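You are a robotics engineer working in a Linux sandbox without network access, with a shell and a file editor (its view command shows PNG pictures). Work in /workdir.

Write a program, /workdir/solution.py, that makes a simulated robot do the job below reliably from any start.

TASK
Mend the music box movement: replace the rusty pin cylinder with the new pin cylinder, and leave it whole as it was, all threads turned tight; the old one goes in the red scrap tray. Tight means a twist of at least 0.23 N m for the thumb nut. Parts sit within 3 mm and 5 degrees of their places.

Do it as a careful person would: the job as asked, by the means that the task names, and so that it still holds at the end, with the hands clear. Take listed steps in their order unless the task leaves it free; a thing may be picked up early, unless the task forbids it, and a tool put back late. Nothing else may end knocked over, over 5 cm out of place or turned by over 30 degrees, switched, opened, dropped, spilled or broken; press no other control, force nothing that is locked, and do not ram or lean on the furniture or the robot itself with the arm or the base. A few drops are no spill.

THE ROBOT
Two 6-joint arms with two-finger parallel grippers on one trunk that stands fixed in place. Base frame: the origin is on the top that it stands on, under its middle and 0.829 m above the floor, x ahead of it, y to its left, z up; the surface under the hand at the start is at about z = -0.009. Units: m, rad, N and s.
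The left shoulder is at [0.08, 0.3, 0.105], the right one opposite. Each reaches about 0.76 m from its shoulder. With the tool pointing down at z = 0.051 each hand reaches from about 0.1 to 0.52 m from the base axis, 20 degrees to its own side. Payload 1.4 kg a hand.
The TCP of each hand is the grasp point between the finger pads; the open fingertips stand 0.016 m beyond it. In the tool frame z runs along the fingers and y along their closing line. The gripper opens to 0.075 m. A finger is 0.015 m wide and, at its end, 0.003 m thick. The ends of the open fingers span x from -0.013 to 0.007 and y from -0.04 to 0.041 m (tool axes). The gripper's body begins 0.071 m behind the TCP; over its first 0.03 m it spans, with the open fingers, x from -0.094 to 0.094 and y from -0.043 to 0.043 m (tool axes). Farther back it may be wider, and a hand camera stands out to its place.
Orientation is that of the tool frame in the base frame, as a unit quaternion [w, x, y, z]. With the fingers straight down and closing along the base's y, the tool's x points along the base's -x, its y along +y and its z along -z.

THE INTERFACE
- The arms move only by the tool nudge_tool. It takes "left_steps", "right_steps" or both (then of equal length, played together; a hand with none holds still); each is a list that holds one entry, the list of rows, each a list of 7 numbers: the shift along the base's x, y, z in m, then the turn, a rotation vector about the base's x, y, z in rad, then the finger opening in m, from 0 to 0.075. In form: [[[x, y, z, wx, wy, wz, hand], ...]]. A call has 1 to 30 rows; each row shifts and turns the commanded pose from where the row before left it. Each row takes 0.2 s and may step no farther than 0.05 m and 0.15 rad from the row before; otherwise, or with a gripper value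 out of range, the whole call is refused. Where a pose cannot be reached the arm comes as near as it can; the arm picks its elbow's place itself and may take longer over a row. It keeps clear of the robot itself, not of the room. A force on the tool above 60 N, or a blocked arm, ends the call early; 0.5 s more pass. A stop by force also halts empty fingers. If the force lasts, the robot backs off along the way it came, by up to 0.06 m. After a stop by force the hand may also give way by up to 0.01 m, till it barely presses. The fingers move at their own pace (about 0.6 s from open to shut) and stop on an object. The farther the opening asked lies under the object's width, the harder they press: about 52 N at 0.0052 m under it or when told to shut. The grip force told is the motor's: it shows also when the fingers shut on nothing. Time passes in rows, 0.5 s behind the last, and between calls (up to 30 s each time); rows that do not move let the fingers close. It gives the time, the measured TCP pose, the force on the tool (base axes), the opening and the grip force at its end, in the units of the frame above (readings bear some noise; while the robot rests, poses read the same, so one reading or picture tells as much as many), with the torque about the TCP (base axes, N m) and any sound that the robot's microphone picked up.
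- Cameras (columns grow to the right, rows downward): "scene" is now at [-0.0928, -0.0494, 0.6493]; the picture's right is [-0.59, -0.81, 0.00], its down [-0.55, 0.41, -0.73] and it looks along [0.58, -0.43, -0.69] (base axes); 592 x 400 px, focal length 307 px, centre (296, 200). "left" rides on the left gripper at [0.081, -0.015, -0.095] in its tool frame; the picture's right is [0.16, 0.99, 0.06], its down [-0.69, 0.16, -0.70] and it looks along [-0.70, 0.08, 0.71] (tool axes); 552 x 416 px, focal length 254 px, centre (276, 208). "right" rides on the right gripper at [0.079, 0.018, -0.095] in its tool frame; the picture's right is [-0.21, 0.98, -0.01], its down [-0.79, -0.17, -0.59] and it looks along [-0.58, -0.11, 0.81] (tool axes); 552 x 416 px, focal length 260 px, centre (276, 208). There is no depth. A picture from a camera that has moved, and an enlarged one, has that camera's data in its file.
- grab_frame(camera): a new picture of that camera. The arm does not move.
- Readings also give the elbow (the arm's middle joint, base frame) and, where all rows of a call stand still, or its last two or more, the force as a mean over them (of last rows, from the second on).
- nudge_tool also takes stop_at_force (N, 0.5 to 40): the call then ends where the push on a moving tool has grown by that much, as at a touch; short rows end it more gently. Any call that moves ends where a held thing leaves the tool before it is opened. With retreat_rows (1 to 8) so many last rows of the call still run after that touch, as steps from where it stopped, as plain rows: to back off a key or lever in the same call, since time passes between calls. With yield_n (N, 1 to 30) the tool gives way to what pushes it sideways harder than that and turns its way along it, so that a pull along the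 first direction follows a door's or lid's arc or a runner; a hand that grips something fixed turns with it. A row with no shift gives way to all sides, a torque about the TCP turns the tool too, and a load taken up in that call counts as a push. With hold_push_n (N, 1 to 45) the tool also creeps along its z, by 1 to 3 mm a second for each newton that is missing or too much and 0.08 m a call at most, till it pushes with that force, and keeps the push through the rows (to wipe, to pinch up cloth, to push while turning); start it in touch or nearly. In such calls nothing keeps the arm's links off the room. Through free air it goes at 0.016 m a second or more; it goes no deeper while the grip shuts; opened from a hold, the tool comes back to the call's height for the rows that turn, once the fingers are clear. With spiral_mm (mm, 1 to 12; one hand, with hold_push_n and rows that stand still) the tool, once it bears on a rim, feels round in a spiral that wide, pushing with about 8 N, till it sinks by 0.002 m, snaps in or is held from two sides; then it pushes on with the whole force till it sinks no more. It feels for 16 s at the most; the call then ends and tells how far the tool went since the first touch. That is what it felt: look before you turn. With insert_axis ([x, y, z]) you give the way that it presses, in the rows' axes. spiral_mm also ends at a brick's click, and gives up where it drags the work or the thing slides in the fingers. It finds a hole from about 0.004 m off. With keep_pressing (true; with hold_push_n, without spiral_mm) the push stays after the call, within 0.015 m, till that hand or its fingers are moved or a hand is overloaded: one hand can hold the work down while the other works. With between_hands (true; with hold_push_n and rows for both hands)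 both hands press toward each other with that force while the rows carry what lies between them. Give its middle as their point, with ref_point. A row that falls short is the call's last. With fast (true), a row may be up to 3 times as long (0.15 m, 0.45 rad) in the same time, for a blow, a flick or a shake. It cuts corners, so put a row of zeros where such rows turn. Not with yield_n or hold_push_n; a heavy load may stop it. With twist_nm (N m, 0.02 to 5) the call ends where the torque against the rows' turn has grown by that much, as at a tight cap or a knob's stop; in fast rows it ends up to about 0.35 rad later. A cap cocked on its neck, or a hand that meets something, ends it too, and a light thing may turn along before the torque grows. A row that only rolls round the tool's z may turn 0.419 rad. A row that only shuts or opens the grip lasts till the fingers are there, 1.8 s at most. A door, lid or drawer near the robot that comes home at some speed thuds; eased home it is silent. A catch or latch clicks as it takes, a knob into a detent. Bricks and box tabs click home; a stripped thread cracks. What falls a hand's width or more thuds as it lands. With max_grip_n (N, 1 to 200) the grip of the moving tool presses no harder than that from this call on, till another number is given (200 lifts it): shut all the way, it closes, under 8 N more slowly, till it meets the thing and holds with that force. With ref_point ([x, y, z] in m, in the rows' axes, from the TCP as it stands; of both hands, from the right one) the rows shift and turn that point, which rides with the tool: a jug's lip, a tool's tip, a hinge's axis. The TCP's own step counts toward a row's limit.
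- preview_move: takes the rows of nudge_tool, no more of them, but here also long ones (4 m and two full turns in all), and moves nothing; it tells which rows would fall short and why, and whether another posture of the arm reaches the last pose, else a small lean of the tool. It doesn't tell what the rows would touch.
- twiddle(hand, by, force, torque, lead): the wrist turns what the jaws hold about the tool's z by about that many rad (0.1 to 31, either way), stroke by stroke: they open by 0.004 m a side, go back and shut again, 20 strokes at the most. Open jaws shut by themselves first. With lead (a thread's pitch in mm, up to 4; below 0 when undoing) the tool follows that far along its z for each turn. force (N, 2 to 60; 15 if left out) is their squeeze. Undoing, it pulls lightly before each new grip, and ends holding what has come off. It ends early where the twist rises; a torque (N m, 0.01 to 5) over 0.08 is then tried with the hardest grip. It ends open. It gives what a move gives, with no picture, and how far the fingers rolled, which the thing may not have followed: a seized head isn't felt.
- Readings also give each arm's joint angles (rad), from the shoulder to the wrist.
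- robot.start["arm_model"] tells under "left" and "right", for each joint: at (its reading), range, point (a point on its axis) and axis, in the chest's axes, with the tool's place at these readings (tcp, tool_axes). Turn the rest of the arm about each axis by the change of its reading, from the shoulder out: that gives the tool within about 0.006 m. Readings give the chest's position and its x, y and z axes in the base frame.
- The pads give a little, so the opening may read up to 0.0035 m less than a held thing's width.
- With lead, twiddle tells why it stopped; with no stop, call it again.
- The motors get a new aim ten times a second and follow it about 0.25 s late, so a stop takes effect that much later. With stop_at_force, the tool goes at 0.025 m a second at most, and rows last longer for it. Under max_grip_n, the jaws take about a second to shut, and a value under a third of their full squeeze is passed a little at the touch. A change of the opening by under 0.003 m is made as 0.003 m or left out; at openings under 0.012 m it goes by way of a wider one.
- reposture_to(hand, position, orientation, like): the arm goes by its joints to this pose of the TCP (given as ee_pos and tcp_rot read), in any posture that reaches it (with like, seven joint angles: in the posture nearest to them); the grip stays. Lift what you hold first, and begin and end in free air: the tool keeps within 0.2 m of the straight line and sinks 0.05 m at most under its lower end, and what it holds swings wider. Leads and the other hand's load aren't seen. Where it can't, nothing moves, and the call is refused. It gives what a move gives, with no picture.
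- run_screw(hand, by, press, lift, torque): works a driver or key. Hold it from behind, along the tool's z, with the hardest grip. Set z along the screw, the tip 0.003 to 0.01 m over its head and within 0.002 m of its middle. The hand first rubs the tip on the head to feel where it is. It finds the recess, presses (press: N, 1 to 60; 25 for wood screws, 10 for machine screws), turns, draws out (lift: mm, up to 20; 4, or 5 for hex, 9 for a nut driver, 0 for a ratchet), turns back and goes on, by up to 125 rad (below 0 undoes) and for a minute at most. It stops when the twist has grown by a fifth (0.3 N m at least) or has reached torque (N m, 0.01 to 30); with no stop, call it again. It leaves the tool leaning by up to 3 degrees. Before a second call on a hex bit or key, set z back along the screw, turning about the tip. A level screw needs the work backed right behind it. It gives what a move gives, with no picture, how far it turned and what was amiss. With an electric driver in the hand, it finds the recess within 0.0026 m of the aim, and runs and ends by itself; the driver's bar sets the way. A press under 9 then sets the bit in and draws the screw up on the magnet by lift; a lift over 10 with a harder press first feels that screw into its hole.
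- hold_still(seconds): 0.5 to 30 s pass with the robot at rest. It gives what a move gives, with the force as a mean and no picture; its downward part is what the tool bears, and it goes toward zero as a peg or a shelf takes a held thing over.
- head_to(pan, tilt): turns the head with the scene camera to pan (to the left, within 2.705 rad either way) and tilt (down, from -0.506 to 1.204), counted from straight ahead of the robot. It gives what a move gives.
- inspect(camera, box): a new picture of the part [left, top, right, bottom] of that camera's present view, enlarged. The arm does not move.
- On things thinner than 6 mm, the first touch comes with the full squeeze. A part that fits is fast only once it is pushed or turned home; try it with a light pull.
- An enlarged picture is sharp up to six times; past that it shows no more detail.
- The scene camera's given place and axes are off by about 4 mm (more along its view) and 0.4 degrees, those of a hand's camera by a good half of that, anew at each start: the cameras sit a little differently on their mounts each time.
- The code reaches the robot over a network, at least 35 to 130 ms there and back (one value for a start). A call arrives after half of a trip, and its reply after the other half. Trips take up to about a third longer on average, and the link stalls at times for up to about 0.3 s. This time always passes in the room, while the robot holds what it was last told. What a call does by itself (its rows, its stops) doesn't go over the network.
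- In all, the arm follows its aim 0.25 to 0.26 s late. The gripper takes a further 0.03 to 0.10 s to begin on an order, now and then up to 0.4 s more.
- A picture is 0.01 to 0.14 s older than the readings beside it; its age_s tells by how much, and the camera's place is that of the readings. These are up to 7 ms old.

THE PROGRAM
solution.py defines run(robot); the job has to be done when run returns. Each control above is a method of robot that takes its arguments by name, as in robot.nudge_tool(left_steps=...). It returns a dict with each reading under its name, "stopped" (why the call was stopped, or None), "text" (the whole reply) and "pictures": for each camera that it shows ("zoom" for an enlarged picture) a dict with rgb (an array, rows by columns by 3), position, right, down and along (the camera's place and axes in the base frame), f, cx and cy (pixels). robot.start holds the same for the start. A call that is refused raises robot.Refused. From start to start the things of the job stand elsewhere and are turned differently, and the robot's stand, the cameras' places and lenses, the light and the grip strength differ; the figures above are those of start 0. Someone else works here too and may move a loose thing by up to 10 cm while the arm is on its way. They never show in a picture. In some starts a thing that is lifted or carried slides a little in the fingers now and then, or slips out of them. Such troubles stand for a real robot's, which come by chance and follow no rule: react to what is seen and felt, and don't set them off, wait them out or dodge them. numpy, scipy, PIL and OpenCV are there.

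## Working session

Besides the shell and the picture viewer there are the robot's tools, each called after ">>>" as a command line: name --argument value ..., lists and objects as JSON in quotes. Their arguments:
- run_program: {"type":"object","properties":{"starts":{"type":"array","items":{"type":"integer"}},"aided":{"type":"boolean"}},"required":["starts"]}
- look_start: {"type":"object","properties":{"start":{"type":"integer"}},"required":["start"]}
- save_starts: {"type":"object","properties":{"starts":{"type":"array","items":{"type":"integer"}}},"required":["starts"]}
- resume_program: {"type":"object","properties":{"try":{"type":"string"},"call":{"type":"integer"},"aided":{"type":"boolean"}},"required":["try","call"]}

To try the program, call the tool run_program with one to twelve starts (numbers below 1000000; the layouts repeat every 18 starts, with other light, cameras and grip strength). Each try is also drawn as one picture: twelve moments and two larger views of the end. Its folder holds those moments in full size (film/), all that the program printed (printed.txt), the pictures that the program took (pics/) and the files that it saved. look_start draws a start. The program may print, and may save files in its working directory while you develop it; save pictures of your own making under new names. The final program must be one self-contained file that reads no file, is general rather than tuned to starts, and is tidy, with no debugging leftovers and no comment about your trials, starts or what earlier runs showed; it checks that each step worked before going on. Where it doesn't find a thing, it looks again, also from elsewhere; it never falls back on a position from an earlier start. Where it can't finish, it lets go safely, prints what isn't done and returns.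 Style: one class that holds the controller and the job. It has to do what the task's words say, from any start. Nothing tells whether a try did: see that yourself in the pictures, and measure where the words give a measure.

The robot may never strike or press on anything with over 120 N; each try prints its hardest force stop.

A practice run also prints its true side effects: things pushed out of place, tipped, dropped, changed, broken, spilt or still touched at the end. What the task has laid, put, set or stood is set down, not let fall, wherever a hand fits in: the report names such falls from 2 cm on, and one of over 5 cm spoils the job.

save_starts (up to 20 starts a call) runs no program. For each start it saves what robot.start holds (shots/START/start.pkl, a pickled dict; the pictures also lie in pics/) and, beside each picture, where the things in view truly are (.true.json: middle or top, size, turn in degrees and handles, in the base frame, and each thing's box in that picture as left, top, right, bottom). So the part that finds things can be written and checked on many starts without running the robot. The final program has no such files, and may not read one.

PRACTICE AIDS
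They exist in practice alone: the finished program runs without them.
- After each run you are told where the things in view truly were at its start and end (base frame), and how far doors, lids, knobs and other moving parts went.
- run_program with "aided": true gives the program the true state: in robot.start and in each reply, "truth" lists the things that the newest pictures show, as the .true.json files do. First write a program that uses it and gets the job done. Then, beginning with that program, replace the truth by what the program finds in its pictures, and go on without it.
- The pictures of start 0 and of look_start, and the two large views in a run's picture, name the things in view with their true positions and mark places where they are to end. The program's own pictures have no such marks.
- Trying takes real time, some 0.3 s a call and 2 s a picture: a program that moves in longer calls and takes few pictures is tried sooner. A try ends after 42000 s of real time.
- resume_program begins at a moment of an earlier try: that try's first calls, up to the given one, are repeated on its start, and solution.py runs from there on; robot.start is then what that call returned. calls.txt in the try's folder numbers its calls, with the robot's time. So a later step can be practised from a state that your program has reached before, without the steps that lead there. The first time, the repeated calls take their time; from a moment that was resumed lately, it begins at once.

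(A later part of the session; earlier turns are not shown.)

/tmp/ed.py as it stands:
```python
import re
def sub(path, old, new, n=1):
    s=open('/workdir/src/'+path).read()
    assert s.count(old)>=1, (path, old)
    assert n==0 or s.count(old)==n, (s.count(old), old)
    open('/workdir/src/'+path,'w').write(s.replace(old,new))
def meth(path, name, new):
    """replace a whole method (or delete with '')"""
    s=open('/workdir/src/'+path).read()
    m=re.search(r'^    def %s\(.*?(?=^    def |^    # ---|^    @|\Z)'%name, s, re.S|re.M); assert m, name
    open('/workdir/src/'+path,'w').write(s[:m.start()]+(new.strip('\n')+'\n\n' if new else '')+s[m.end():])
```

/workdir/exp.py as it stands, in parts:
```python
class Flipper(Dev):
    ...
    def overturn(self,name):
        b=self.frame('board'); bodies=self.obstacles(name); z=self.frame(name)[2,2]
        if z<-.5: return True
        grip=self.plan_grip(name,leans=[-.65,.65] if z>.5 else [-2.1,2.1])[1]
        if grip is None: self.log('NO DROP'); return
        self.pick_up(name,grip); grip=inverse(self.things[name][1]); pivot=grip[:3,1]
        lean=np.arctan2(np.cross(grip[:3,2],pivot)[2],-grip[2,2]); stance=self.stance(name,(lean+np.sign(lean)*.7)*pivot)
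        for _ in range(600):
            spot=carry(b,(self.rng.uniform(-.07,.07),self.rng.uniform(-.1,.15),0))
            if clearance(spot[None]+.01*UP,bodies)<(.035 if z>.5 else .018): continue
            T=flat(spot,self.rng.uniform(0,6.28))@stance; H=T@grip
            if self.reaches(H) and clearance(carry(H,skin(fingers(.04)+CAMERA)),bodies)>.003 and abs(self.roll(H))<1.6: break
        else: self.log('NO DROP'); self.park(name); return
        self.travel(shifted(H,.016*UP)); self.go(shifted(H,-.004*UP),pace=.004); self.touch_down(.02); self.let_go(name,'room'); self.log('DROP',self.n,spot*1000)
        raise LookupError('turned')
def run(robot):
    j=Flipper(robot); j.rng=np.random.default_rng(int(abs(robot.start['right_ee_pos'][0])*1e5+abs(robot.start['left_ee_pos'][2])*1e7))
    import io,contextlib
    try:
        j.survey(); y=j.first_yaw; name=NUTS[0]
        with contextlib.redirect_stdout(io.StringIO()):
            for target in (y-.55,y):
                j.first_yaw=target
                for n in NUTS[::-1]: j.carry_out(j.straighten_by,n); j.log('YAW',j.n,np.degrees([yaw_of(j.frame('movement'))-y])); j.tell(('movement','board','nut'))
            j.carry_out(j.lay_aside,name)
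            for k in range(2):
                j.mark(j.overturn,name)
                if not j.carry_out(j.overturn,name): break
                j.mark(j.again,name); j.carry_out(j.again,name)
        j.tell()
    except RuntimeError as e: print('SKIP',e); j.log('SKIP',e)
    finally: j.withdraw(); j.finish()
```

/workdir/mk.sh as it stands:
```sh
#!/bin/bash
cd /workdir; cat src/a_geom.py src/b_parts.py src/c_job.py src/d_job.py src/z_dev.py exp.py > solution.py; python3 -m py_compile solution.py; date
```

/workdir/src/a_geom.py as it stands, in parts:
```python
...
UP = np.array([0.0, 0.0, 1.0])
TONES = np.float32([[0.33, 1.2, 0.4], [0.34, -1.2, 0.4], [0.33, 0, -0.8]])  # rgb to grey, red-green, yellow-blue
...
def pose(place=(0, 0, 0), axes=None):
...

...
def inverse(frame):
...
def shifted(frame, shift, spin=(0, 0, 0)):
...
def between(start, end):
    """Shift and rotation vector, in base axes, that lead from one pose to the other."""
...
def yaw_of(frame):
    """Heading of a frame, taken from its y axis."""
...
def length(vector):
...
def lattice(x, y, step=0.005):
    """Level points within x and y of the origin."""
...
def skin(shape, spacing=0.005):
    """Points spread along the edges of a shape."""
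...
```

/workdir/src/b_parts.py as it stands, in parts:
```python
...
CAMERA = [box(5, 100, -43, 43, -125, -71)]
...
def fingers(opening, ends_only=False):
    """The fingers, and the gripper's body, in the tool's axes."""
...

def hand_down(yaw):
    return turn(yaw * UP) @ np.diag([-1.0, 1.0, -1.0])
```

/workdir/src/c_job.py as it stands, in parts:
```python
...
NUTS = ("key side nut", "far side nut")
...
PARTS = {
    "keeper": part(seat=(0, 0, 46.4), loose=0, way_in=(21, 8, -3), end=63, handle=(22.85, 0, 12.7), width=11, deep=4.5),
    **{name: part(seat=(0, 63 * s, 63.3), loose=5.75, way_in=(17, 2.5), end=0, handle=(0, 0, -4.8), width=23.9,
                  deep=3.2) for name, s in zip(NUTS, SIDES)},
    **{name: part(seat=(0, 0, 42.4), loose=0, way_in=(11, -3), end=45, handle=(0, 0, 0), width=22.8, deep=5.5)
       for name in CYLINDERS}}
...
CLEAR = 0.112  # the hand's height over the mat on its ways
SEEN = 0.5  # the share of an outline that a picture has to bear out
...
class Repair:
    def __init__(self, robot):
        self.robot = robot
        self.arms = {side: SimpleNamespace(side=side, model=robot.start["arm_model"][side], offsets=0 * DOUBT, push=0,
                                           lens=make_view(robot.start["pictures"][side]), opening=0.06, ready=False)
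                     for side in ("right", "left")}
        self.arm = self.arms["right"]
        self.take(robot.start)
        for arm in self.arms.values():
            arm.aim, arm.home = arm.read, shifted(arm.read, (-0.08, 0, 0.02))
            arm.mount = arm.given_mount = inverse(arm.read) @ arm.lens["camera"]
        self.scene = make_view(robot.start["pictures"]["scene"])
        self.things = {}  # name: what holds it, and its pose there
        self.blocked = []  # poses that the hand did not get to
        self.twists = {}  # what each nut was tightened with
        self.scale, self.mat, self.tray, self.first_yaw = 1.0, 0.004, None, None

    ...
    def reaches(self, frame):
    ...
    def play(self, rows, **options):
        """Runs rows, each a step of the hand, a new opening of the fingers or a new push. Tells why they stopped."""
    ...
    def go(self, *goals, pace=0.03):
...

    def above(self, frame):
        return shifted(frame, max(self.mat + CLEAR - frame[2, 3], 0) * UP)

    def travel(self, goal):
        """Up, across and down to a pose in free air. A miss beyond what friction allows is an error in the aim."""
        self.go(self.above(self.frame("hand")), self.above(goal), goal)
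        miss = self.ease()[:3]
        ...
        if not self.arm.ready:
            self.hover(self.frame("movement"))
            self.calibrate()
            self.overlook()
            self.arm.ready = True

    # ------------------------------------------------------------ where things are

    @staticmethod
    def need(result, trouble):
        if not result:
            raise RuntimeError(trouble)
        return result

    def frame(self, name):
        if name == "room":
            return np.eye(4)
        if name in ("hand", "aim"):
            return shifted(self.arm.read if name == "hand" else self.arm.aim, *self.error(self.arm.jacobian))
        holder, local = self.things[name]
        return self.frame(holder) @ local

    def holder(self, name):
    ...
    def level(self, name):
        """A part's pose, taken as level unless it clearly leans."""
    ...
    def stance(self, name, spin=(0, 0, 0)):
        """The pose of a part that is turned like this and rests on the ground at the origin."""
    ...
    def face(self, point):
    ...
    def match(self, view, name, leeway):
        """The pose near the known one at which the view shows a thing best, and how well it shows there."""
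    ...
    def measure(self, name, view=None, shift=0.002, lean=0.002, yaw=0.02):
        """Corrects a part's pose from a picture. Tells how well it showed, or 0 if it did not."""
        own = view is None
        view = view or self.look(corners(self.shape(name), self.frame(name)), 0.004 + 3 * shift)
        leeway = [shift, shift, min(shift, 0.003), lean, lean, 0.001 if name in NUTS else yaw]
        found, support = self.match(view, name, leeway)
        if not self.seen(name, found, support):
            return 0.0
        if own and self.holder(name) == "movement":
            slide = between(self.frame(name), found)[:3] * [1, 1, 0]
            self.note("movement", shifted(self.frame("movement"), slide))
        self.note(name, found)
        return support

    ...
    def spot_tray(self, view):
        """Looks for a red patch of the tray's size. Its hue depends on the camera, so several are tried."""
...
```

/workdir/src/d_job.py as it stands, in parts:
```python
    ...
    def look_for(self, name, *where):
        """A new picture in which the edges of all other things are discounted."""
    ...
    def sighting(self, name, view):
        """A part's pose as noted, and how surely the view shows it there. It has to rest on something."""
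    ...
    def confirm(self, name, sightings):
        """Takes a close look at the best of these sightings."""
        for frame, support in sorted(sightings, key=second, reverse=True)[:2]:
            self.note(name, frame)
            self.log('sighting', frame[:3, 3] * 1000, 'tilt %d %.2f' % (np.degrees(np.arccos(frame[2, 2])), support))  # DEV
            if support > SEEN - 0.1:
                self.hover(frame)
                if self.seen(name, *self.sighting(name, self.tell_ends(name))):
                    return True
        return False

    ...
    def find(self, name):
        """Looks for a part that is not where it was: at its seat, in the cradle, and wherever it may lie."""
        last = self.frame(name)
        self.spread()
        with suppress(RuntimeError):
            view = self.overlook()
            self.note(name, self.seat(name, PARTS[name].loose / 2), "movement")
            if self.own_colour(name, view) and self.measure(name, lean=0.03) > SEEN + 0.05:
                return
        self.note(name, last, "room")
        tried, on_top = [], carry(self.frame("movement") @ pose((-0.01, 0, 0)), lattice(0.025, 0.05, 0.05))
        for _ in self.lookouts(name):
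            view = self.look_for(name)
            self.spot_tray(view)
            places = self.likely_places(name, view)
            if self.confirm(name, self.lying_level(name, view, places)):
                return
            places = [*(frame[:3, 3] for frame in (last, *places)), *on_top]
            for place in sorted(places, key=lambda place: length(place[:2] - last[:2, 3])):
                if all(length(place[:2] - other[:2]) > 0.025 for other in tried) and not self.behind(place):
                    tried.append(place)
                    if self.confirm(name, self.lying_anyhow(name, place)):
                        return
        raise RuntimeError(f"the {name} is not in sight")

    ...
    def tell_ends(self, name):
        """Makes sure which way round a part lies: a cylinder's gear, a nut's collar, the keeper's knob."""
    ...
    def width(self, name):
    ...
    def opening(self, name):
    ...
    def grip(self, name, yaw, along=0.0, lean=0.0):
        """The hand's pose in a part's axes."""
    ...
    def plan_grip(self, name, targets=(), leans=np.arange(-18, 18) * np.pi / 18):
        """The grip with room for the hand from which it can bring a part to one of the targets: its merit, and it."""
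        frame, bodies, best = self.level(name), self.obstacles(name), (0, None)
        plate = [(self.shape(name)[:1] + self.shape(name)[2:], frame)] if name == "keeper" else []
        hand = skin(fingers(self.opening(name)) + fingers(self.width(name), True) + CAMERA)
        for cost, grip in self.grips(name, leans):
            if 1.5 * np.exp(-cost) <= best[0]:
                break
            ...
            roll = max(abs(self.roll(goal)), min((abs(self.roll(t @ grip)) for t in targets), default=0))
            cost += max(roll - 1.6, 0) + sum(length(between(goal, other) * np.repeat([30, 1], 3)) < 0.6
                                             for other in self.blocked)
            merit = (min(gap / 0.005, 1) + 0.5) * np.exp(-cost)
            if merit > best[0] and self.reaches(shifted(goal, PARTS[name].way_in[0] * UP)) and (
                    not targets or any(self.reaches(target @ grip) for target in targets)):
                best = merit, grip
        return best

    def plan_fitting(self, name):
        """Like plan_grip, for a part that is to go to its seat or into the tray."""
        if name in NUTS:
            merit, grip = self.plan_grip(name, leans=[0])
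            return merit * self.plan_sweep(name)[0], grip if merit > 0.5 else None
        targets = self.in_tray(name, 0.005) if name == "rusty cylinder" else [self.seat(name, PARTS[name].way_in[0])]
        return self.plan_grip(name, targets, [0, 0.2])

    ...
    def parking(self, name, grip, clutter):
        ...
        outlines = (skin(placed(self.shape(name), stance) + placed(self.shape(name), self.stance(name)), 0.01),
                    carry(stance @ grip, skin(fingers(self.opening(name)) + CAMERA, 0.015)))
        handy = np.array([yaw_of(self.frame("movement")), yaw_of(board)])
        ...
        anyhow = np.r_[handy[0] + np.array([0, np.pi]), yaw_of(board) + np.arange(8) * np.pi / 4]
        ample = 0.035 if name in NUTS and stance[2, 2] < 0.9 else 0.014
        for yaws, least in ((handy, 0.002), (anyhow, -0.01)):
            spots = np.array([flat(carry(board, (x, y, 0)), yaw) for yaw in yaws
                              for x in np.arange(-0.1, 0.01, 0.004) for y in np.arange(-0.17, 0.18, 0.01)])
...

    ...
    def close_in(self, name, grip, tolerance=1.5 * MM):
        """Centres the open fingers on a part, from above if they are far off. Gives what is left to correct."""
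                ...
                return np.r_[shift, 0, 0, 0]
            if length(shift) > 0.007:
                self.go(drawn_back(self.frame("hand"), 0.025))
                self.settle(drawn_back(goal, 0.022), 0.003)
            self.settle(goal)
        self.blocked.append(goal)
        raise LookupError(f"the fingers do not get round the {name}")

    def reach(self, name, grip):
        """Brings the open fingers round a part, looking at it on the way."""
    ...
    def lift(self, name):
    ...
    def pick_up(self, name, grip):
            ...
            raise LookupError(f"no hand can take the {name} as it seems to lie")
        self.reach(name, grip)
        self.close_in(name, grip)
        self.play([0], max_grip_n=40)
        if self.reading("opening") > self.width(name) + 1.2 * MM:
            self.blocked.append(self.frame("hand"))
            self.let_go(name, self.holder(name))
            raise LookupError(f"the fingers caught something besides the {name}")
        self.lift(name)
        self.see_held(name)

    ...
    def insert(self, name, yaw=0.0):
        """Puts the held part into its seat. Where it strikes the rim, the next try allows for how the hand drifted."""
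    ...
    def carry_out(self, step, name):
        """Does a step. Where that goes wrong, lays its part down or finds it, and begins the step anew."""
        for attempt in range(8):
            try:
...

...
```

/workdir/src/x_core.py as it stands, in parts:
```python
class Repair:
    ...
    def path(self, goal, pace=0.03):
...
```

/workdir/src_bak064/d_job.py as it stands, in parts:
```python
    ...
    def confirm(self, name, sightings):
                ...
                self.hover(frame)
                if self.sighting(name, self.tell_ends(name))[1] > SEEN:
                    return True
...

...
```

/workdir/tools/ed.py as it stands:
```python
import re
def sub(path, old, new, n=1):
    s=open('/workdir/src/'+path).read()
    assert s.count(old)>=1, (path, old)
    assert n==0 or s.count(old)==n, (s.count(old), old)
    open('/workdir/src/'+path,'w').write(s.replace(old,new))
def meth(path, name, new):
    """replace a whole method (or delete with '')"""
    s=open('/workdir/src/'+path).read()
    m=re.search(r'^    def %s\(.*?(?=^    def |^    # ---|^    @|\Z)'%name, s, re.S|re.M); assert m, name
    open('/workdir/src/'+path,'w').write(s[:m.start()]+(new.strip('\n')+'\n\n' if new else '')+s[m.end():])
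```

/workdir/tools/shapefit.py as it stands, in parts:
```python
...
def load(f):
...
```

```bash
cd /workdir && python3 - <<'E'
import sys; sys.path.insert(0,'tools')
from ed import *
sub('b_parts.py','''def hand_down(yaw):''','''def hand_skin(opening, spacing):
    """Points on the edges of the fingers and the camera, and all over the fingers' backs and the body's front."""
    front = lattice(0.096, 0.045, spacing)
    front[:, 2] = np.interp(front[:, 0], [-0.096, -0.047, -0.046], [-0.071, -0.03, -0.071])
    return np.r_[skin(fingers(opening) + CAMERA, spacing), front]


def hand_down(yaw):''')
sub('d_job.py','''hand = skin(fingers(self.opening(name)) + fingers(self.width(name), True) + CAMERA)''','''hand = np.r_[hand_skin(self.opening(name), 0.005), skin(fingers(self.width(name), True))]''')
sub('d_job.py','''skin(fingers(self.opening(name)) + CAMERA, 0.015)''','''hand_skin(self.opening(name), 0.015)''')
sub('d_job.py','''np.repeat([30, 1], 3)''','''np.repeat([20, 1], 3)''')
sub('d_job.py','''            if merit > best[0] and self.reaches(shifted(goal, PARTS[name].way_in[0] * UP)) and (
''','''            moves = PARTS[name].way_in[0] * UP, -0.03 * goal[:3, 2] * [1, 1, 0]
            if merit > best[0] and all(self.reaches(shifted(goal, move)) for move in moves) and (
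''')
sub('d_job.py','''        ample = 0.035 if name in NUTS and stance[2, 2] < 0.9 else 0.014
        for yaws, least in ((handy, 0.002), (anyhow, -0.01)):
''','''        choices = (handy, 0.002, 0.014), (anyhow, -0.01, 0.014)
        if name in NUTS and grip[2, 2] > -0.9:  # a nut that is being righted needs room to roll
            choices = [(anyhow, 0, 0.03)]
        for yaws, least, ample in choices:
''')
sub('d_job.py','''            if length(shift) > 0.007:
                self.go(''','''            if length(shift) > 0.007:
                if attempt and self.holder(name) == "room":
                    break
                self.go(''')
sub('d_job.py','''        self.blocked.append(goal)
''','')
sub('d_job.py','''        self.reach(name, grip)
        self.close_in(name, grip)
        self.play([0], max_grip_n=40)
''','''        self.reach(name, grip)
        self.failed.append(self.level(name) @ grip)
        self.close_in(name, grip)
        self.play([0], max_grip_n=40)
''')
sub('d_job.py','''            self.blocked.append(self.frame("hand"))
''','')
sub('d_job.py','''        self.lift(name)
''','''        self.failed.pop()
        self.lift(name)
''')
sub('d_job.py','self.blocked','self.failed')
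sub('c_job.py','''self.blocked = []  # poses that the hand did not get to''','''self.failed = []  # poses in which the hand got no hold of a part''')
sub('z_dev.py','blocked','failed')
meth('c_job.py','above','''
    def above(self, frame):
        """The pose raised clear of the work, and set upright if the arm cannot keep its lean there."""
        frame = shifted(frame, max(self.mat + CLEAR - frame[2, 3], 0) * UP)
        return frame if frame[2, 2] < -0.95 or self.reaches(frame) else pose(frame[:3, 3], hand_down(yaw_of(frame)))
''')
sub('d_job.py','''            view = self.look_for(name)
            self.spot_tray(view)
''','''            view = self.look_for(name)
            self.measure("board", view, shift=0.008)
            self.spot_tray(view)
''')
sub('d_job.py','for attempt in range(8):','for attempt in range(12):')
s=open('exp_flip.py').read()
s=s.replace("for target in (y-.55,y):","for target in ():").replace("skin(fingers(.04)+CAMERA)),bodies)>.003","hand_skin(.04,.008)),bodies)>.006").replace("(.035 if z>.5","(.028 if z>.5").replace("[-.65,.65]","[-.7,.7]").replace("np.sign(lean)*.7)","np.sign(lean)*.76)")
open('exp_flip.py','w').write(s)
E
cp exp_flip.py exp.py && ./mk.sh
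```

```text
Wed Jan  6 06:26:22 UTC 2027
```

>>> run_program --starts '[18,29,4,15]' --aided true

```text
start 18: the program ran to its end; ended at 285 s after 166 calls; force stops 0; side effects: none; picture: runs/069_start18/film.png
truly, at the start (base frame, m): new pin cylinder middle [0.328, -0.382, 0.022], turned -93.0 degrees; bearing keeper middle [0.32, -0.17, 0.056], turned -82.0 degrees; thumb nut middle [0.302, -0.108, 0.058], turned 149.0 degrees; thumb nut middle [0.32, -0.234, 0.057], turned -82.0 degrees; rusty pin cylinder middle [0.311, -0.171, 0.042], turned -82.0 degrees; hair dryer switch middle [0.348, 0.252, 0.038], turned to -0.0 degrees (shut 0.0, open 50.0); hot roller middle [0.358, 0.309, 0.021], turned 87.0 degrees; nail lamp button middle [0.514, -0.295, 0.1], slid to -0.0 (shut 0.0, open 0.003); hair dryer middle [0.329, 0.22, 0.026], turned -93.0 degrees; cleaner start button middle [0.437, 0.395, 0.016], slid to -0.0 (shut 0.0, open 0.003); nail lamp middle [0.497, -0.239, 0.043], turned -93.0 degrees; roller heater lid middle [0.517, 0.196, 0.092], turned to -0.0 degrees (shut 0.0, open 95.0); repair board middle [0.286, -0.258, 0.008], turned -93.0 degrees; music box movement middle [0.305, -0.172, 0.03], turned -82.0 degrees; ultrasonic cleaner lid middle [0.511, 0.441, 0.09], turned to -0.0 degrees (shut 0.0, open 100.0); roller heater middle [0.518, 0.196, 0.026], turned -93.0 degrees
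truly, at the end (base frame, m): new pin cylinder middle [0.328, -0.382, 0.022], turned -93.0 degrees; bearing keeper middle [0.322, -0.17, 0.056], turned -80.0 degrees; thumb nut middle [0.302, -0.109, 0.058], turned 151.0 degrees; thumb nut middle [0.309, -0.3, 0.01], turned 73.0 degrees; rusty pin cylinder middle [0.313, -0.171, 0.042], turned -80.0 degrees; red scrap tray top [0.231, -0.374, 0.002], turned -93.0 degrees; hair dryer switch middle [0.348, 0.252, 0.038], turned to -0.0 degrees (shut 0.0, open 50.0); hot roller middle [0.358, 0.309, 0.021], turned 87.0 degrees; hair dryer middle [0.329, 0.22, 0.026], turned -93.0 degrees; cleaner start button middle [0.437, 0.395, 0.016], slid to -0.0 (shut 0.0, open 0.003); repair board middle [0.286, -0.258, 0.008], turned -93.0 degrees; roller heater lid middle [0.517, 0.196, 0.092], turned to -0.0 degrees (shut 0.0, open 95.0); music box movement middle [0.308, -0.173, 0.03], turned -80.0 degrees; red scrap tray middle [0.231, -0.374, 0.006], turned -93.0 degrees; ultrasonic cleaner lid middle [0.511, 0.441, 0.09], turned to -0.0 degrees (shut 0.0, open 100.0); roller heater middle [0.518, 0.196, 0.026], turned -93.0 degrees
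truly, parts that move: hair dryer switch turns from 0 (shut) to 50 (open) degrees: -0 at the start, -0 to -0 on the way, -0 at the end; nail lamp button slides from 0 (shut) to 3 (open) mm: -0 at the start, -0 to -0 on the way, -0 at the end; cleaner start button slides from 0 (shut) to 3 (open) mm: -0 at the start, -0 to -0 on the way, -0 at the end; roller heater lid turns from 0 (shut) to 95 (open) degrees: -0 at the start, -0 to -0 on the way, -0 at the end; ultrasonic cleaner lid turns from 0 (shut) to 100 (open) degrees: -0 at the start, -0 to -0 on the way, -0 at the end; wax heat dial turns from 0 (shut) to 140 (open) degrees: 0 at the start, 0 to 0 on the way, 0 at the end; curling wand switch turns from 0 (shut) to 50 (open) degrees: -0 at the start, -0 to -0 on the way, -0 at the end

start 29: the program ran to its end; ended at 621 s after 335 calls; force stops 0; side effects: none; picture: runs/069_start29/film.png
truly, at the start (base frame, m): new pin cylinder middle [0.389, -0.274, 0.014], turned -177.0 degrees; bearing keeper middle [0.381, -0.091, 0.057], turned -95.0 degrees; thumb nut middle [0.378, -0.029, 0.059], turned 129.0 degrees; thumb nut middle [0.366, -0.151, 0.058], turned -95.0 degrees; rusty pin cylinder middle [0.372, -0.09, 0.044], turned -95.0 degrees; red scrap tray top [0.277, -0.292, 0.007], turned -91.0 degrees; hair dryer switch middle [0.368, 0.333, 0.043], turned to -0.0 degrees (shut 0.0, open 50.0); hair dryer middle [0.35, 0.3, 0.031], turned -91.0 degrees; hot roller middle [0.376, 0.39, 0.025], turned 89.0 degrees; roller heater lid middle [0.539, 0.283, 0.097], turned to -0.0 degrees (shut 0.0, open 95.0); roller heater switch middle [0.468, 0.209, 0.023], turned to -0.0 degrees (shut 0.0, open 50.0); red scrap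 tray middle [0.277, -0.292, 0.011], turned -91.0 degrees; roller heater middle [0.54, 0.283, 0.03], turned -91.0 degrees; nail lamp button middle [0.554, -0.207, 0.104], slid to -0.0 (shut 0.0, open 0.003); repair board middle [0.324, -0.18, 0.012], turned -91.0 degrees; curling wand cord middle [0.547, -0.379, 0.044]
truly, at the end (base frame, m): new pin cylinder middle [0.389, -0.275, 0.014], turned -177.0 degrees; bearing keeper middle [0.381, -0.091, 0.057], turned -95.0 degrees; thumb nut middle [0.378, -0.03, 0.059], turned 128.0 degrees; thumb nut middle [0.254, -0.077, 0.009], turned -56.0 degrees; rusty pin cylinder middle [0.372, -0.091, 0.044], turned -96.0 degrees; red scrap tray top [0.277, -0.292, 0.007], turned -91.0 degrees; hair dryer switch middle [0.368, 0.333, 0.043], turned to -0.0 degrees (shut 0.0, open 50.0); hair dryer middle [0.35, 0.3, 0.031], turned -91.0 degrees; hot roller middle [0.376, 0.39, 0.025], turned 89.0 degrees; red scrap tray middle [0.277, -0.292, 0.011], turned -91.0 degrees; roller heater lid middle [0.539, 0.283, 0.097], turned to -0.0 degrees (shut 0.0, open 95.0); roller heater switch middle [0.468, 0.209, 0.023], turned to -0.0 degrees (shut 0.0, open 50.0); roller heater middle [0.54, 0.283, 0.03], turned -91.0 degrees; repair board middle [0.324, -0.18, 0.012], turned -91.0 degrees; curling wand switch middle [0.281, -0.459, 0.04], turned to -0.0 degrees (shut 0.0, open 50.0); cleaner start button middle [0.451, 0.479, 0.02], slid to -0.0 (shut 0.0, open 0.003)
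truly, parts that move: hair dryer switch turns from 0 (shut) to 50 (open) degrees: -0 at the start, -0 to -0 on the way, -0 at the end; roller heater lid turns from 0 (shut) to 95 (open) degrees: -0 at the start, -0 to -0 on the way, -0 at the end; roller heater switch turns from 0 (shut) to 50 (open) degrees: -0 at the start, -0 to -0 on the way, -0 at the end; nail lamp button slides from 0 (shut) to 3 (open) mm: -0 at the start, -0 to -0 on the way, -0 at the end; wax heat dial turns from 0 (shut) to 140 (open) degrees: 0 at the start, 0 to 0 on the way, 0 at the end; cleaner start button slides from 0 (shut) to 3 (open) mm: -0 at the start, -0 to -0 on the way, -0 at the end; curling wand switch turns from 0 (shut) to 50 (open) degrees: -0 at the start, -0 to -0 on the way, -0 at the end

start 4: the program ran to its end; ended at 615 s after 351 calls; force stops 0; side effects: none; picture: runs/069_start4/film.png
truly, at the start (base frame, m): new pin cylinder middle [0.395, -0.307, 0.025], turned -82.0 degrees; bearing keeper middle [0.369, -0.109, 0.059], turned -82.0 degrees; thumb nut middle [0.351, -0.048, 0.061], turned 93.0 degrees; thumb nut middle [0.369, -0.172, 0.059], turned -82.0 degrees; rusty pin cylinder middle [0.36, -0.11, 0.045], turned -82.0 degrees; red scrap tray top [0.301, -0.317, 0.006], turned -82.0 degrees; roller heater lid middle [0.471, 0.294, 0.096], turned to -0.0 degrees (shut 0.0, open 95.0); roller heater middle [0.472, 0.294, 0.03], turned -82.0 degrees; roller heater switch middle [0.413, 0.21, 0.023], turned to -0.0 degrees (shut 0.0, open 50.0); red scrap tray middle [0.301, -0.317, 0.01], turned -82.0 degrees; hot roller middle [0.294, 0.375, 0.025], turned 98.0 degrees; repair board middle [0.331, -0.196, 0.012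], turned -82.0 degrees; hair dryer middle [0.282, 0.282, 0.03], turned -82.0 degrees; hair dryer cord middle [0.498, 0.446, 0.05]; curling wand cord middle [0.582, -0.358, 0.044]; cleaner start button middle [0.354, 0.474, 0.02], slid to -0.0 (shut 0.0, open 0.003)
truly, at the end (base frame, m): new pin cylinder middle [0.395, -0.307, 0.025], turned -82.0 degrees; bearing keeper middle [0.37, -0.11, 0.058], turned -81.0 degrees; thumb nut middle [0.351, -0.05, 0.061], turned 94.0 degrees; thumb nut middle [0.257, -0.121, 0.014], turned -131.0 degrees; rusty pin cylinder middle [0.361, -0.111, 0.045], turned -81.0 degrees; red scrap tray top [0.301, -0.317, 0.006], turned -82.0 degrees; roller heater lid middle [0.471, 0.294, 0.096], turned to -0.0 degrees (shut 0.0, open 95.0); roller heater middle [0.472, 0.294, 0.03], turned -82.0 degrees; roller heater switch middle [0.413, 0.21, 0.023], turned to -0.0 degrees (shut 0.0, open 50.0); red scrap tray middle [0.301, -0.317, 0.01], turned -82.0 degrees; hot roller middle [0.294, 0.375, 0.025], turned 98.0 degrees; hair dryer middle [0.282, 0.282, 0.03], turned -82.0 degrees; repair board middle [0.331, -0.196, 0.012], turned -82.0 degrees; hair dryer cord middle [0.498, 0.446, 0.05]; curling wand switch middle [0.332, -0.479, 0.039], turned to -0.0 degrees (shut 0.0, open 50.0); cleaner start button middle [0.354, 0.474, 0.02], slid to -0.0 (shut 0.0, open 0.003)
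truly, parts that move: roller heater lid turns from 0 (shut) to 95 (open) degrees: -0 at the start, -0 to -0 on the way, -0 at the end; roller heater switch turns from 0 (shut) to 50 (open) degrees: -0 at the start, -0 to -0 on the way, -0 at the end; cleaner start button slides from 0 (shut) to 3 (open) mm: -0 at the start, -0 to -0 on the way, -0 at the end; nail lamp button slides from 0 (shut) to 3 (open) mm: -0 at the start, -0 to -0 on the way, -0 at the end; wax heat dial turns from 0 (shut) to 140 (open) degrees: 0 at the start, 0 to 0 on the way, 0 at the end; hair dryer switch turns from 0 (shut) to 50 (open) degrees: -0 at the start, -0 to -0 on the way, -0 at the end; ultrasonic cleaner lid turns from 0 (shut) to 100 (open) degrees: -0 at the start, -0 to -0 on the way, -0 at the end; curling wand switch turns from 0 (shut) to 50 (open) degrees: -0 at the start, -0 to -0 on the way, -0 at the end

start 15: the program ran to its end; ended at 225 s after 115 calls; force stops 0; side effects: none; picture: runs/069_start15/film.png
truly, at the start (base frame, m): new pin cylinder middle [0.41, -0.32, 0.031], turned -79.0 degrees; bearing keeper middle [0.365, -0.144, 0.065], turned -76.0 degrees; thumb nut middle [0.341, -0.084, 0.068], turned 107.0 degrees; thumb nut middle [0.371, -0.209, 0.066], turned -76.0 degrees; rusty pin cylinder middle [0.356, -0.146, 0.051], turned -76.0 degrees; red scrap tray top [0.314, -0.336, 0.012], turned -79.0 degrees; roller heater lid middle [0.451, 0.287, 0.101], turned to -0.0 degrees (shut 0.0, open 95.0); roller heater middle [0.452, 0.288, 0.035], turned -79.0 degrees; roller heater switch middle [0.398, 0.2, 0.028], turned to -0.0 degrees (shut 0.0, open 50.0); red scrap tray middle [0.314, -0.336, 0.016],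 turned -79.0 degrees; repair board middle [0.338, -0.21, 0.017], turned -79.0 degrees; hair dryer cord middle [0.47, 0.44, 0.055]; music box movement middle [0.351, -0.147, 0.04], turned -76.0 degrees; hair dryer middle [0.263, 0.265, 0.036], turned -79.0 degrees; nail lamp button middle [0.569, -0.189, 0.109], slid to -0.0 (shut 0.0, open 0.003); cleaner start button middle [0.324, 0.461, 0.025], slid to -0.0 (shut 0.0, open 0.003)
truly, at the end (base frame, m): new pin cylinder middle [0.41, -0.32, 0.031], turned -79.0 degrees; bearing keeper middle [0.365, -0.145, 0.065], turned -76.0 degrees; thumb nut middle [0.341, -0.084, 0.068], turned 107.0 degrees; thumb nut middle [0.251, -0.081, 0.02], turned -108.0 degrees; rusty pin cylinder middle [0.356, -0.147, 0.051], turned -76.0 degrees; red scrap tray top [0.314, -0.336, 0.012], turned -79.0 degrees; roller heater lid middle [0.451, 0.287, 0.101], turned to -0.0 degrees (shut 0.0, open 95.0); roller heater middle [0.452, 0.288, 0.035], turned -79.0 degrees; red scrap tray middle [0.314, -0.336, 0.016], turned -79.0 degrees; roller heater switch middle [0.398, 0.2, 0.028], turned to -0.0 degrees (shut 0.0, open 50.0); hair dryer switch middle [0.273, 0.3, 0.047], turned to -0.0 degrees (shut 0.0, open 50.0); repair board middle [0.338, -0.21, 0.017], turned -79.0 degrees; hot roller middle [0.269, 0.358, 0.03], turned 101.0 degrees; hair dryer cord middle [0.47, 0.44, 0.055]; hair dryer middle [0.263, 0.265, 0.036], turned -79.0 degrees; music box movement middle [0.351, -0.148, 0.04], turned -76.0 degrees
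truly, parts that move: roller heater lid turns from 0 (shut) to 95 (open) degrees: -0 at the start, -0 to -0 on the way, -0 at the end; roller heater switch turns from 0 (shut) to 50 (open) degrees: -0 at the start, -0 to -0 on the way, -0 at the end; nail lamp button slides from 0 (shut) to 3 (open) mm: -0 at the start, -0 to -0 on the way, -0 at the end; cleaner start button slides from 0 (shut) to 3 (open) mm: -0 at the start, -0 to -0 on the way, -0 at the end; hair dryer switch turns from 0 (shut) to 50 (open) degrees: -0 at the start, -0 to -0 on the way, -0 at the end; wax heat dial turns from 0 (shut) to 140 (open) degrees: 0 at the start, 0 to 0 on the way, 0 at the end
```

```bash
cd /workdir && cat > fl <<'E'
#!/bin/bash
for d in runs/$1_*; do s=$(basename $d); echo "== $s"; ./lg $s | grep -E "^(TRUE thumb|DROP|NO DROP|FOUND|GRIP|SKIP|Lookup|=====)|out of reach" | sed -E 's/key side nut ?//; s/TRUE thumb [^;]*; thumb /T/; s/ y-?[0-9]+//; s/FOUND ([0-9]+) \[.*\] tilt/F\1 t/; s/LookupError: //; s/the is not where it was/NW/; s/the fingers do not get round the/BLOCKED/; s/ right//; s/^ (#[0-9]+).*out of reach.*/\1OOR/; s/===== 0 (\w+).*/\n\1:/; s/DROP ([0-9]+).*/D/; s/^turned//' | tr '\n' ' ' | sed -E 's/(overturn|again):/\n&/g' | tr -s ' '; echo; done
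E
chmod +x fl; ./fl 069
```

```text
== 069_start15
 
overturn: GRIP 91 lean -40 head 52 D F113 t 89 T[251 -81 20] t90; NO DROP 
== 069_start18
 
overturn: GRIP 89 lean -40 head -54 #98OOR #99OOR #104OOR #106OOR D F114 t 0 T[247 -240 5] t0; GRIP 114 lean -40 head -24 #123OOR #124OOR #126OOR #127OOR #128OOR #129OOR D F139 t 0 T[250 -252 5] t0; GRIP 139 lean 40 head 151 #140OOR D F164 t 90 T[309 -300 10] t90; NO DROP 
== 069_start29
 
overturn: GRIP 88 lean -40 head 46 D F111 t 116 T[281 -87 14] t90; GRIP 111 lean 3 head -6 NW F126 t 90 T[281 -87 14] t90; GRIP 126 lean -29 head 123 D F148 t 179 T[274 -92 9] t180; 
again: GRIP 148 lean -40 head -22 GRIP 168 lean 10 head -6 #169OOR #171OOR #172OOR #173OOR #174OOR NW F200 t 0 T[250 -95 9] t0; GRIP 200 lean 0 head 46 
overturn: GRIP 217 lean -40 head 47 D F239 t 89 T[260 -182 14] t90; GRIP 239 lean -31 head 104 D F262 t 179 T[279 -130 9] t180; 
again: GRIP 262 lean -40 head -36 GRIP 283 lean 11 head -6 #284OOR #286OOR #287OOR #288OOR #289OOR NW F315 t 0 T[253 -98 9] t0; GRIP 315 lean 0 head 46 
== 069_start4
 
overturn: GRIP 92 lean -40 head 43 D F114 t 89 T[272 -121 14] t90; GRIP 114 lean -30 head 113 D F136 t 179 T[273 -152 8] t180; 
again: GRIP 136 lean -40 head -35 GRIP 154 lean 11 head 7 #155OOR #157OOR #158OOR #159OOR NW F172 t 89 T[247 -133 14] t90; GRIP 172 lean -30 head 7 GRIP 190 lean 12 head 142 NW F220 t 0 T[229 -122 8] t0; GRIP 220 lean 0 head 48 
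overturn: GRIP 238 lean -40 head 44 D #252OOR F260 t 95 T[257 -122 14] t90; GRIP 260 lean 22 head -42 NW F277 t 96 T[257 -121 14] t90; GRIP 277 lean -21 head 137 NW F289 t 85 T[257 -121 14] t90; GRIP 289 lean 35 head 136 NW F301 t 95 T[257 -121 14] t90; GRIP 301 lean -24 head 135 NW F313 t 95 T[257 -121 14] t90; GRIP 313 lean -24 head 135 NW F325 t 95 T[257 -121 14] t90; GRIP 325 lean -24 head 136 NW F337 t 95 T[257 -121 14] t90; GRIP 337 lean -24 head 135 NW F349 t 89 T[257 -121 14] t90; NO DROP 
```

```bash
cd /workdir; ./lg 069_start29 | awk '/^ #163/,/^ #180/' | grep -vE "^merits|^settle" | sed -E 's/ -> t[0-9]*/ ->/; s/ Mz [^ ]*//; s/right hand out of reach approached as far as the arm can//; s/\(1 is at the shoulder\)//' | cut -c1-200; f(){ ./lg $1 | awk "/^GRIP $2/,/^Lookup/" | grep -E "^#[0-9]+ key" | sed 's/key side//' | tr '\n' ' '; echo; }; for g in 260 277 289 301; do f 069_start4 $g; done; f 069_start29 111
```

```text
#262  [-0.2 1.5 -3.2] [0.3 0.4 0] S0.54* hand [1.8 -2.8 48.5] #267  [-0.1 2.1 0.4] [0 0 0] S0.32* hand [3 -1.6 17.3] 
#279  [-1.9 1.6 1] [0.6 0.5 0] S0.31* hand [-8.7 0.1 45.1] 
#291  [-2.4 0 0.7] [0 0 0] S0.44* hand [6.1 0.3 44.4] 
#303  [-2.4 -1.4 -1.3] [0.8 0.8 0] S0.31* hand [-5 3.2 46.3] 
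#113  [6.2 2.7 4.2] [-0.1 -0.6 0] S0.64 hand [-2.9 1.8 47.8] #116  [6.5 1.1 0.7] [0 0 0] S0.28 hand [-4.1 2.3 14] 
```

```bash
cd /workdir && ./lg 069_start29 | awk '/^ #165/,/^ #179/' | grep -vE "^merits|^settle" | head -22 | sed -E 's/ -> t[0-9]*/ ->/; s/ Mz [^ ]*//; s/right hand out of reach approached as far as the arm can//; s/\(1 is at the shoulder\)//' | cut -c1-190; python3 tools/show.py 069_start4 4 0.6 260 262 267 279 291 303 069_start29:111 069_start29:116
```

```text
 #165 r=[0 0 -4] [0 0 0] n1 op0 -> [249.8 -175.2 30.5] [-4.9 -43.4 173.6] F [-2 0 4] op 21.8 31 
 #166 r=[3.3 3.3 7.7] [1 -1.2 -0.3] n2 op37 -> [249.9 -175.8 31] [-5.2 -43.4 173.5] F [-1 3 -1] op 36.8 0 
 #167 r=[0 0 30] [0 0 0] n3 op37 -> [249.3 -177.8 57.5] [-5.6 -43.3 173.7] F [0 1 -2] op 36.8 0 
#168 key side [-1.1 2.6 1.5] [-0.4 -6.6 0] S0.49* hand [-13.1 -4.8 36.5]
GRIP 168 right lean 10 head -6
 #169 r=[15.9 -5 -0.3] [47.1 -36.2 -169.1] n18 op37 -> [259.4 -176.7 120.7] [-44.8 -19.5 91.8] F [-2 -3 -1] op 36.8 0 [': row 9 (row 9: joint 4 at its end ; short by 0.001 m and 0.192 rad)']
#170 key side [0.9 -2.1 0.8] [0 0 0] S0.77 hand [-69.3 13.9 69.7]
 #171 r=[5.7 -5.5 -67.5] [42.9 -27.4 -96.8] n20 op37 -> [260.5 -178.6 117.6] [-45.2 -18 89] F [-2 -2 0] op 36.8 0 [': row 1 (row 1: joint 4 at its end ; short by 0.004 m and 0.157 rad)']
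 #172 r=[4.6 -3.6 -64.4] [42.6 -26.6 -93.8] n20 op37 -> [261 -179.8 113] [-45.6 -16.6 85.5] F [-1 -2 -1] op 36.8 0 [': row 1 (row 1: joint 4 at its end ; short by 0.003 m and 0.14 rad)']
 #173 r=[4.1 -2.4 -59.8] [42.6 -25.3 -90.1] n20 op37 -> [261.1 -181.3 109.7] [-45.7 -15.1 81.9] F [-2 -3 -1] op 36.8 0 [': row 1 (row 1: joint 4 at its end ; short by 0.003 m and 0.14 rad)']
 #174 r=[0 -0.4 -78.2] [42.4 -23.7 -86.4] n21 op37 -> [261.4 -183.1 103.2] [-45.7 -12.3 75.9] F [-3 -5 0] op 36.8 0 [': row 1 (row 1: joint 4 at its end ; short by 0.001 m and 0.052 rad)']
 #175 r=[-0.3 1.4 -71.7] [41.6 -21.3 -80] n20 op37 -> [261.3 -180.6 29.8] [0.4 10.3 -3.9] F [0 0 -1] op 36.8 0 
 #176 r=[-0.1 -0.7 1] [-0.2 -0.1 0.2] n12 op37 -> [261.6 -180.6 30.5] [0.3 10.1 -3.9] F [0 0 1] op 36.8 0 
#177 key side [-2.5 0.1 -3.8] [0 0 0] S0.49* hand [-3.8 -1.6 15.5]
 #178 r=[-2.8 -0.6 -3.1] [-0.2 0 0.2] n12 op37 -> [257.6 -182.4 27.2] [0 10 -4] F [-2 -2 0] op 36.8 0 
#179 key side [0 -0.1 -0.2] [0 0 0] S0.50* hand [-7 0.9 11.8]
 #180 max_g=40 r=[0 0 0] [0 0 0] n1 op0 -> [257.6 -182.3 27.2] [0.1 10.1 -3.9] F [0 0 0] op 21.8 32 
 #181 r=[0 0 13.3] [0 0 0] n9 op0 -> [257 -182.9 38.5] [-0.3 10.3 -3.9] F [-3 -2 -1] op 21.8 32 
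#182 key side [0.2 -0.8 -0.9] [-0.1 -1.1 0] S0.58* hand [-7.3 -0.1 12.4]
parking keeper [-56 100] gap 14.3 0 lean 0 yaw -5
parking key side nut [-48 -10] gap 21.0 0 lean 78 yaw -45
 #183 r=[10.3 7.6 79.4] [-24.3 -49.7 -34.1] n10 op0 -> [270.2 -172.2 120.8] [-32.3 -28.3 -51.9] F [2 2 1] op 21.8 32 
```

View /workdir/pics/a.png

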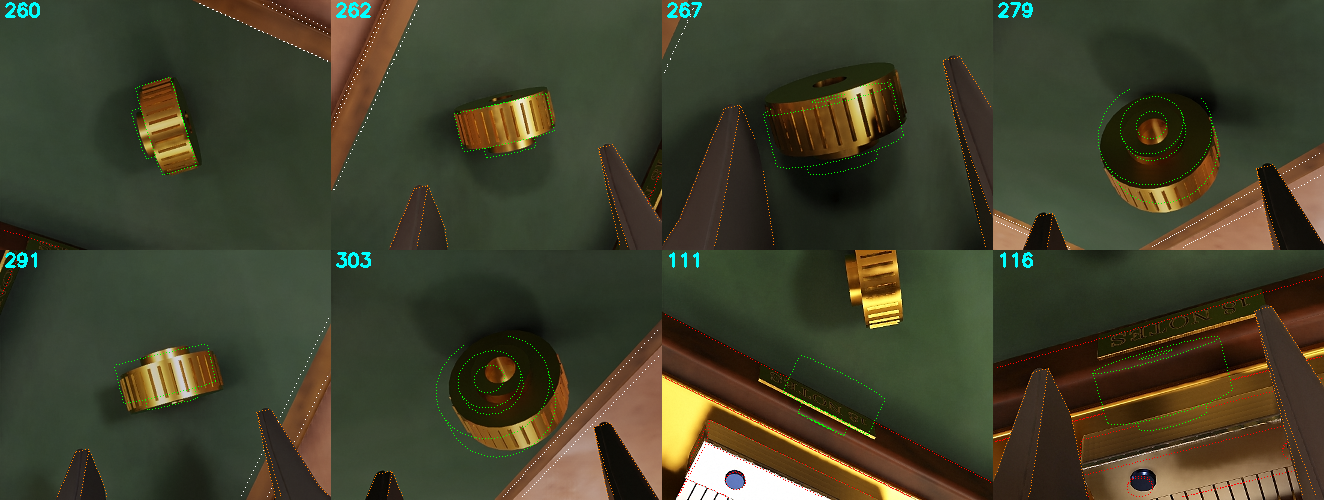

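```bash
cd /workdir && python3 - <<'E'
import sys; sys.path.insert(0,'tools')
from ed import *
meth('c_job.py','above','''
    def above(self, frame):
        """The pose raised clear of the work, and set upright if it leans far."""
        frame = shifted(frame, max(self.mat + CLEAR - frame[2, 3], 0) * UP)
        return frame if frame[2, 2] < -0.94 else pose(frame[:3, 3], hand_down(yaw_of(frame)))
''')
sub('c_job.py','''        leeway = [shift, shift, min(shift, 0.003), lean, lean, 0.001 if name in NUTS else yaw]
        found, support = self.match(view, name, leeway)
''','''        if name in NUTS:
            lean, yaw = (lean, 0.001) if abs(self.frame(name)[2, 2]) > 0.85 else (0.12, 0.12)
        found, support = self.match(view, name, [shift, shift, min(shift, 0.003), lean, lean, yaw])
''')
sub('d_job.py','''        self.reach(name, grip)
        self.failed.append(self.level(name) @ grip)
''','''        self.failed.append(inverse(self.frame("movement")) @ self.level(name) @ grip)
        self.reach(name, grip)
''')
sub('d_job.py','''            cost += max(roll - 1.6, 0) + sum(length(between(goal, other) * np.repeat([20, 1], 3)) < 0.6
                                             for other in self.failed)
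''','''            failures = [between(goal, self.frame("movement") @ other) * np.repeat([40, 1], 3) for other in self.failed]
            cost += max(roll - 1.6, 0) + sum(length(failure) < 0.6 for failure in failures)
''')
sub('c_job.py','# poses in which the hand got no hold of a part',"# poses in which the hand got no hold of a part, in the movement's axes")
E
grep -n "def yaw_of" -A4 src/a_geom.py
cat > /tmp/t.py <<'E'
import pickle, traceback
for n in ('a_geom','b_parts'): exec(open('/workdir/src/%s.py'%n).read())
exec(open('/workdir/src/c_job.py').read()+open('/workdir/src/d_job.py').read())
np.set_printoptions(precision=1,suppress=True)
class J(Repair):
    def __init__(s,d):
        s.d=d; s.scale=d['scale']; s.tray=d['tray']; s.mat=d['mat']; s.things={n:('room',f) for n,f in d['at'].items()}
    def frame(s,n): return s.d['tool'] if n=='hand' else super().frame(n)
    def reading(s,n): return s.d['opening']
    def log(s,*a): print(*a[1:4])
for r,n in [(4,262),(4,267),(4,279),(4,291),(4,303),(29,177),(29,179)]:
    d=pickle.load(open('/workdir/runs/069_start%d/v%d.pkl'%(r,n),'rb')); v=d['view']; v['tones']=cv2.GaussianBlur(v['rgb'].astype(np.float32),(0,0),0.7)@TONES
    print(r,n,end=' '); J(d).measure(NUTS[0],v,shift=.004)
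E
python3 /tmp/t.py
```

```text
58:def yaw_of(frame):
59-    """Heading of a frame, taken from its y axis."""
60-    return np.arctan2(-frame[0, 1], frame[1, 1])
61-
62-
4 262 [-1.5  0.6  2.7] [3.7 4.4 2.5] S0.71
4 267 [-2.4  2.3  2.9] [2.6 5.4 2.7] S0.70*
4 279 [-1.5  0.5  2.1] [4.9 5.7 2.9] S0.59*
4 291 [-2.5  1.   3.1] [2.3 2.2 2.3] S0.62*
4 303 [-2.3 -2.  -0.5] [3.8 5.1 3. ] S0.59*
29 177 [ 0.3  0.2 -0.3] [ 0.1 -0.6  1.3] S0.60*
29 179 [ 0.2  0.3 -0.2] [ 2.7 -0.8  1.3] S0.61*
```

```bash
cd /workdir && for s in runs/068_* runs/069_*; do ./lg $(basename $s) | grep -E "ends .* own" | sed -E 's/^#([0-9]+) .* tilt ([0-9]+) own 0/\1:t\2:/' | tr '\n' ' '; echo; done; python3 - <<'E'
s=open('/workdir/exp_flip.py').read()
s=s.replace("[-2.1,2.1]","[-2.1,2.1,-1.8,1.8,-1.55,1.55]")
open('/workdir/exp_flip.py','w').write(s)
E
cp exp_flip.py exp.py && ./mk.sh
```

```text
199:t92:.69 214:t86:.54 237:t179:.64 266:t89:.66 303:t0:.84 346:t90:.70 362:t89:.71 389:t89:.72 417:t89:.74 455:t90:.74 493:t89:.72 516:t179:.63 549:t179:.63 569:t0:.00 573:t179:.61 595:t91:.58 607:t89:.67 619:t90:.73 633:t179:.62 648:t158:.50 

194:t0:.85 220:t0:.84 246:t179:.61 287:t89:.58 326:t89:.60 351:t0:.83 431:t0:.83 456:t0:.85 520:t0:.85 542:t88:.73 566:t179:.65 593:t88:.72 623:t0:.85 
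113:t89:.72 
114:t0:.84 139:t0:.86 164:t90:.77 
111:t116:.45 126:t90:.78 148:t179:.67 200:t0:.83 239:t89:.79 262:t179:.68 315:t0:.86 
114:t89:.79 136:t179:.67 172:t89:.63 220:t0:.87 260:t95:.57 277:t96:.54 289:t85:.46 301:t95:.57 313:t95:.56 325:t95:.55 337:t95:.57 349:t89:.73 
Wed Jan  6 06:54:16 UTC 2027
```

```bash
cd /workdir && python3 - <<'E'
import sys; sys.path.insert(0,'tools')
from ed import *
sub('c_job.py','''    @staticmethod
    def seen(name, frame, support):
        """Whether a part at this pose shows well enough. The collar of a fallen nut hardly shows against its face."""
        return support > SEEN - 0.06 * (name in NUTS and frame[2, 2] < 0.5)

''','')
sub('c_job.py','''        if not self.seen(name, found, support):
''','''        if support < SEEN - 0.06 * (name in NUTS and found[2, 2] < 0.5):  # a fallen nut shows its collar, but faintly
''')
sub('d_job.py','''if self.seen(name, *self.sighting(name, self.tell_ends(name))):''','''if self.sighting(name, self.tell_ends(name))[1] > SEEN:''')
E
cp exp_flip.py exp.py && ./mk.sh
```

```text
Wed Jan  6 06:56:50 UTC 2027
```

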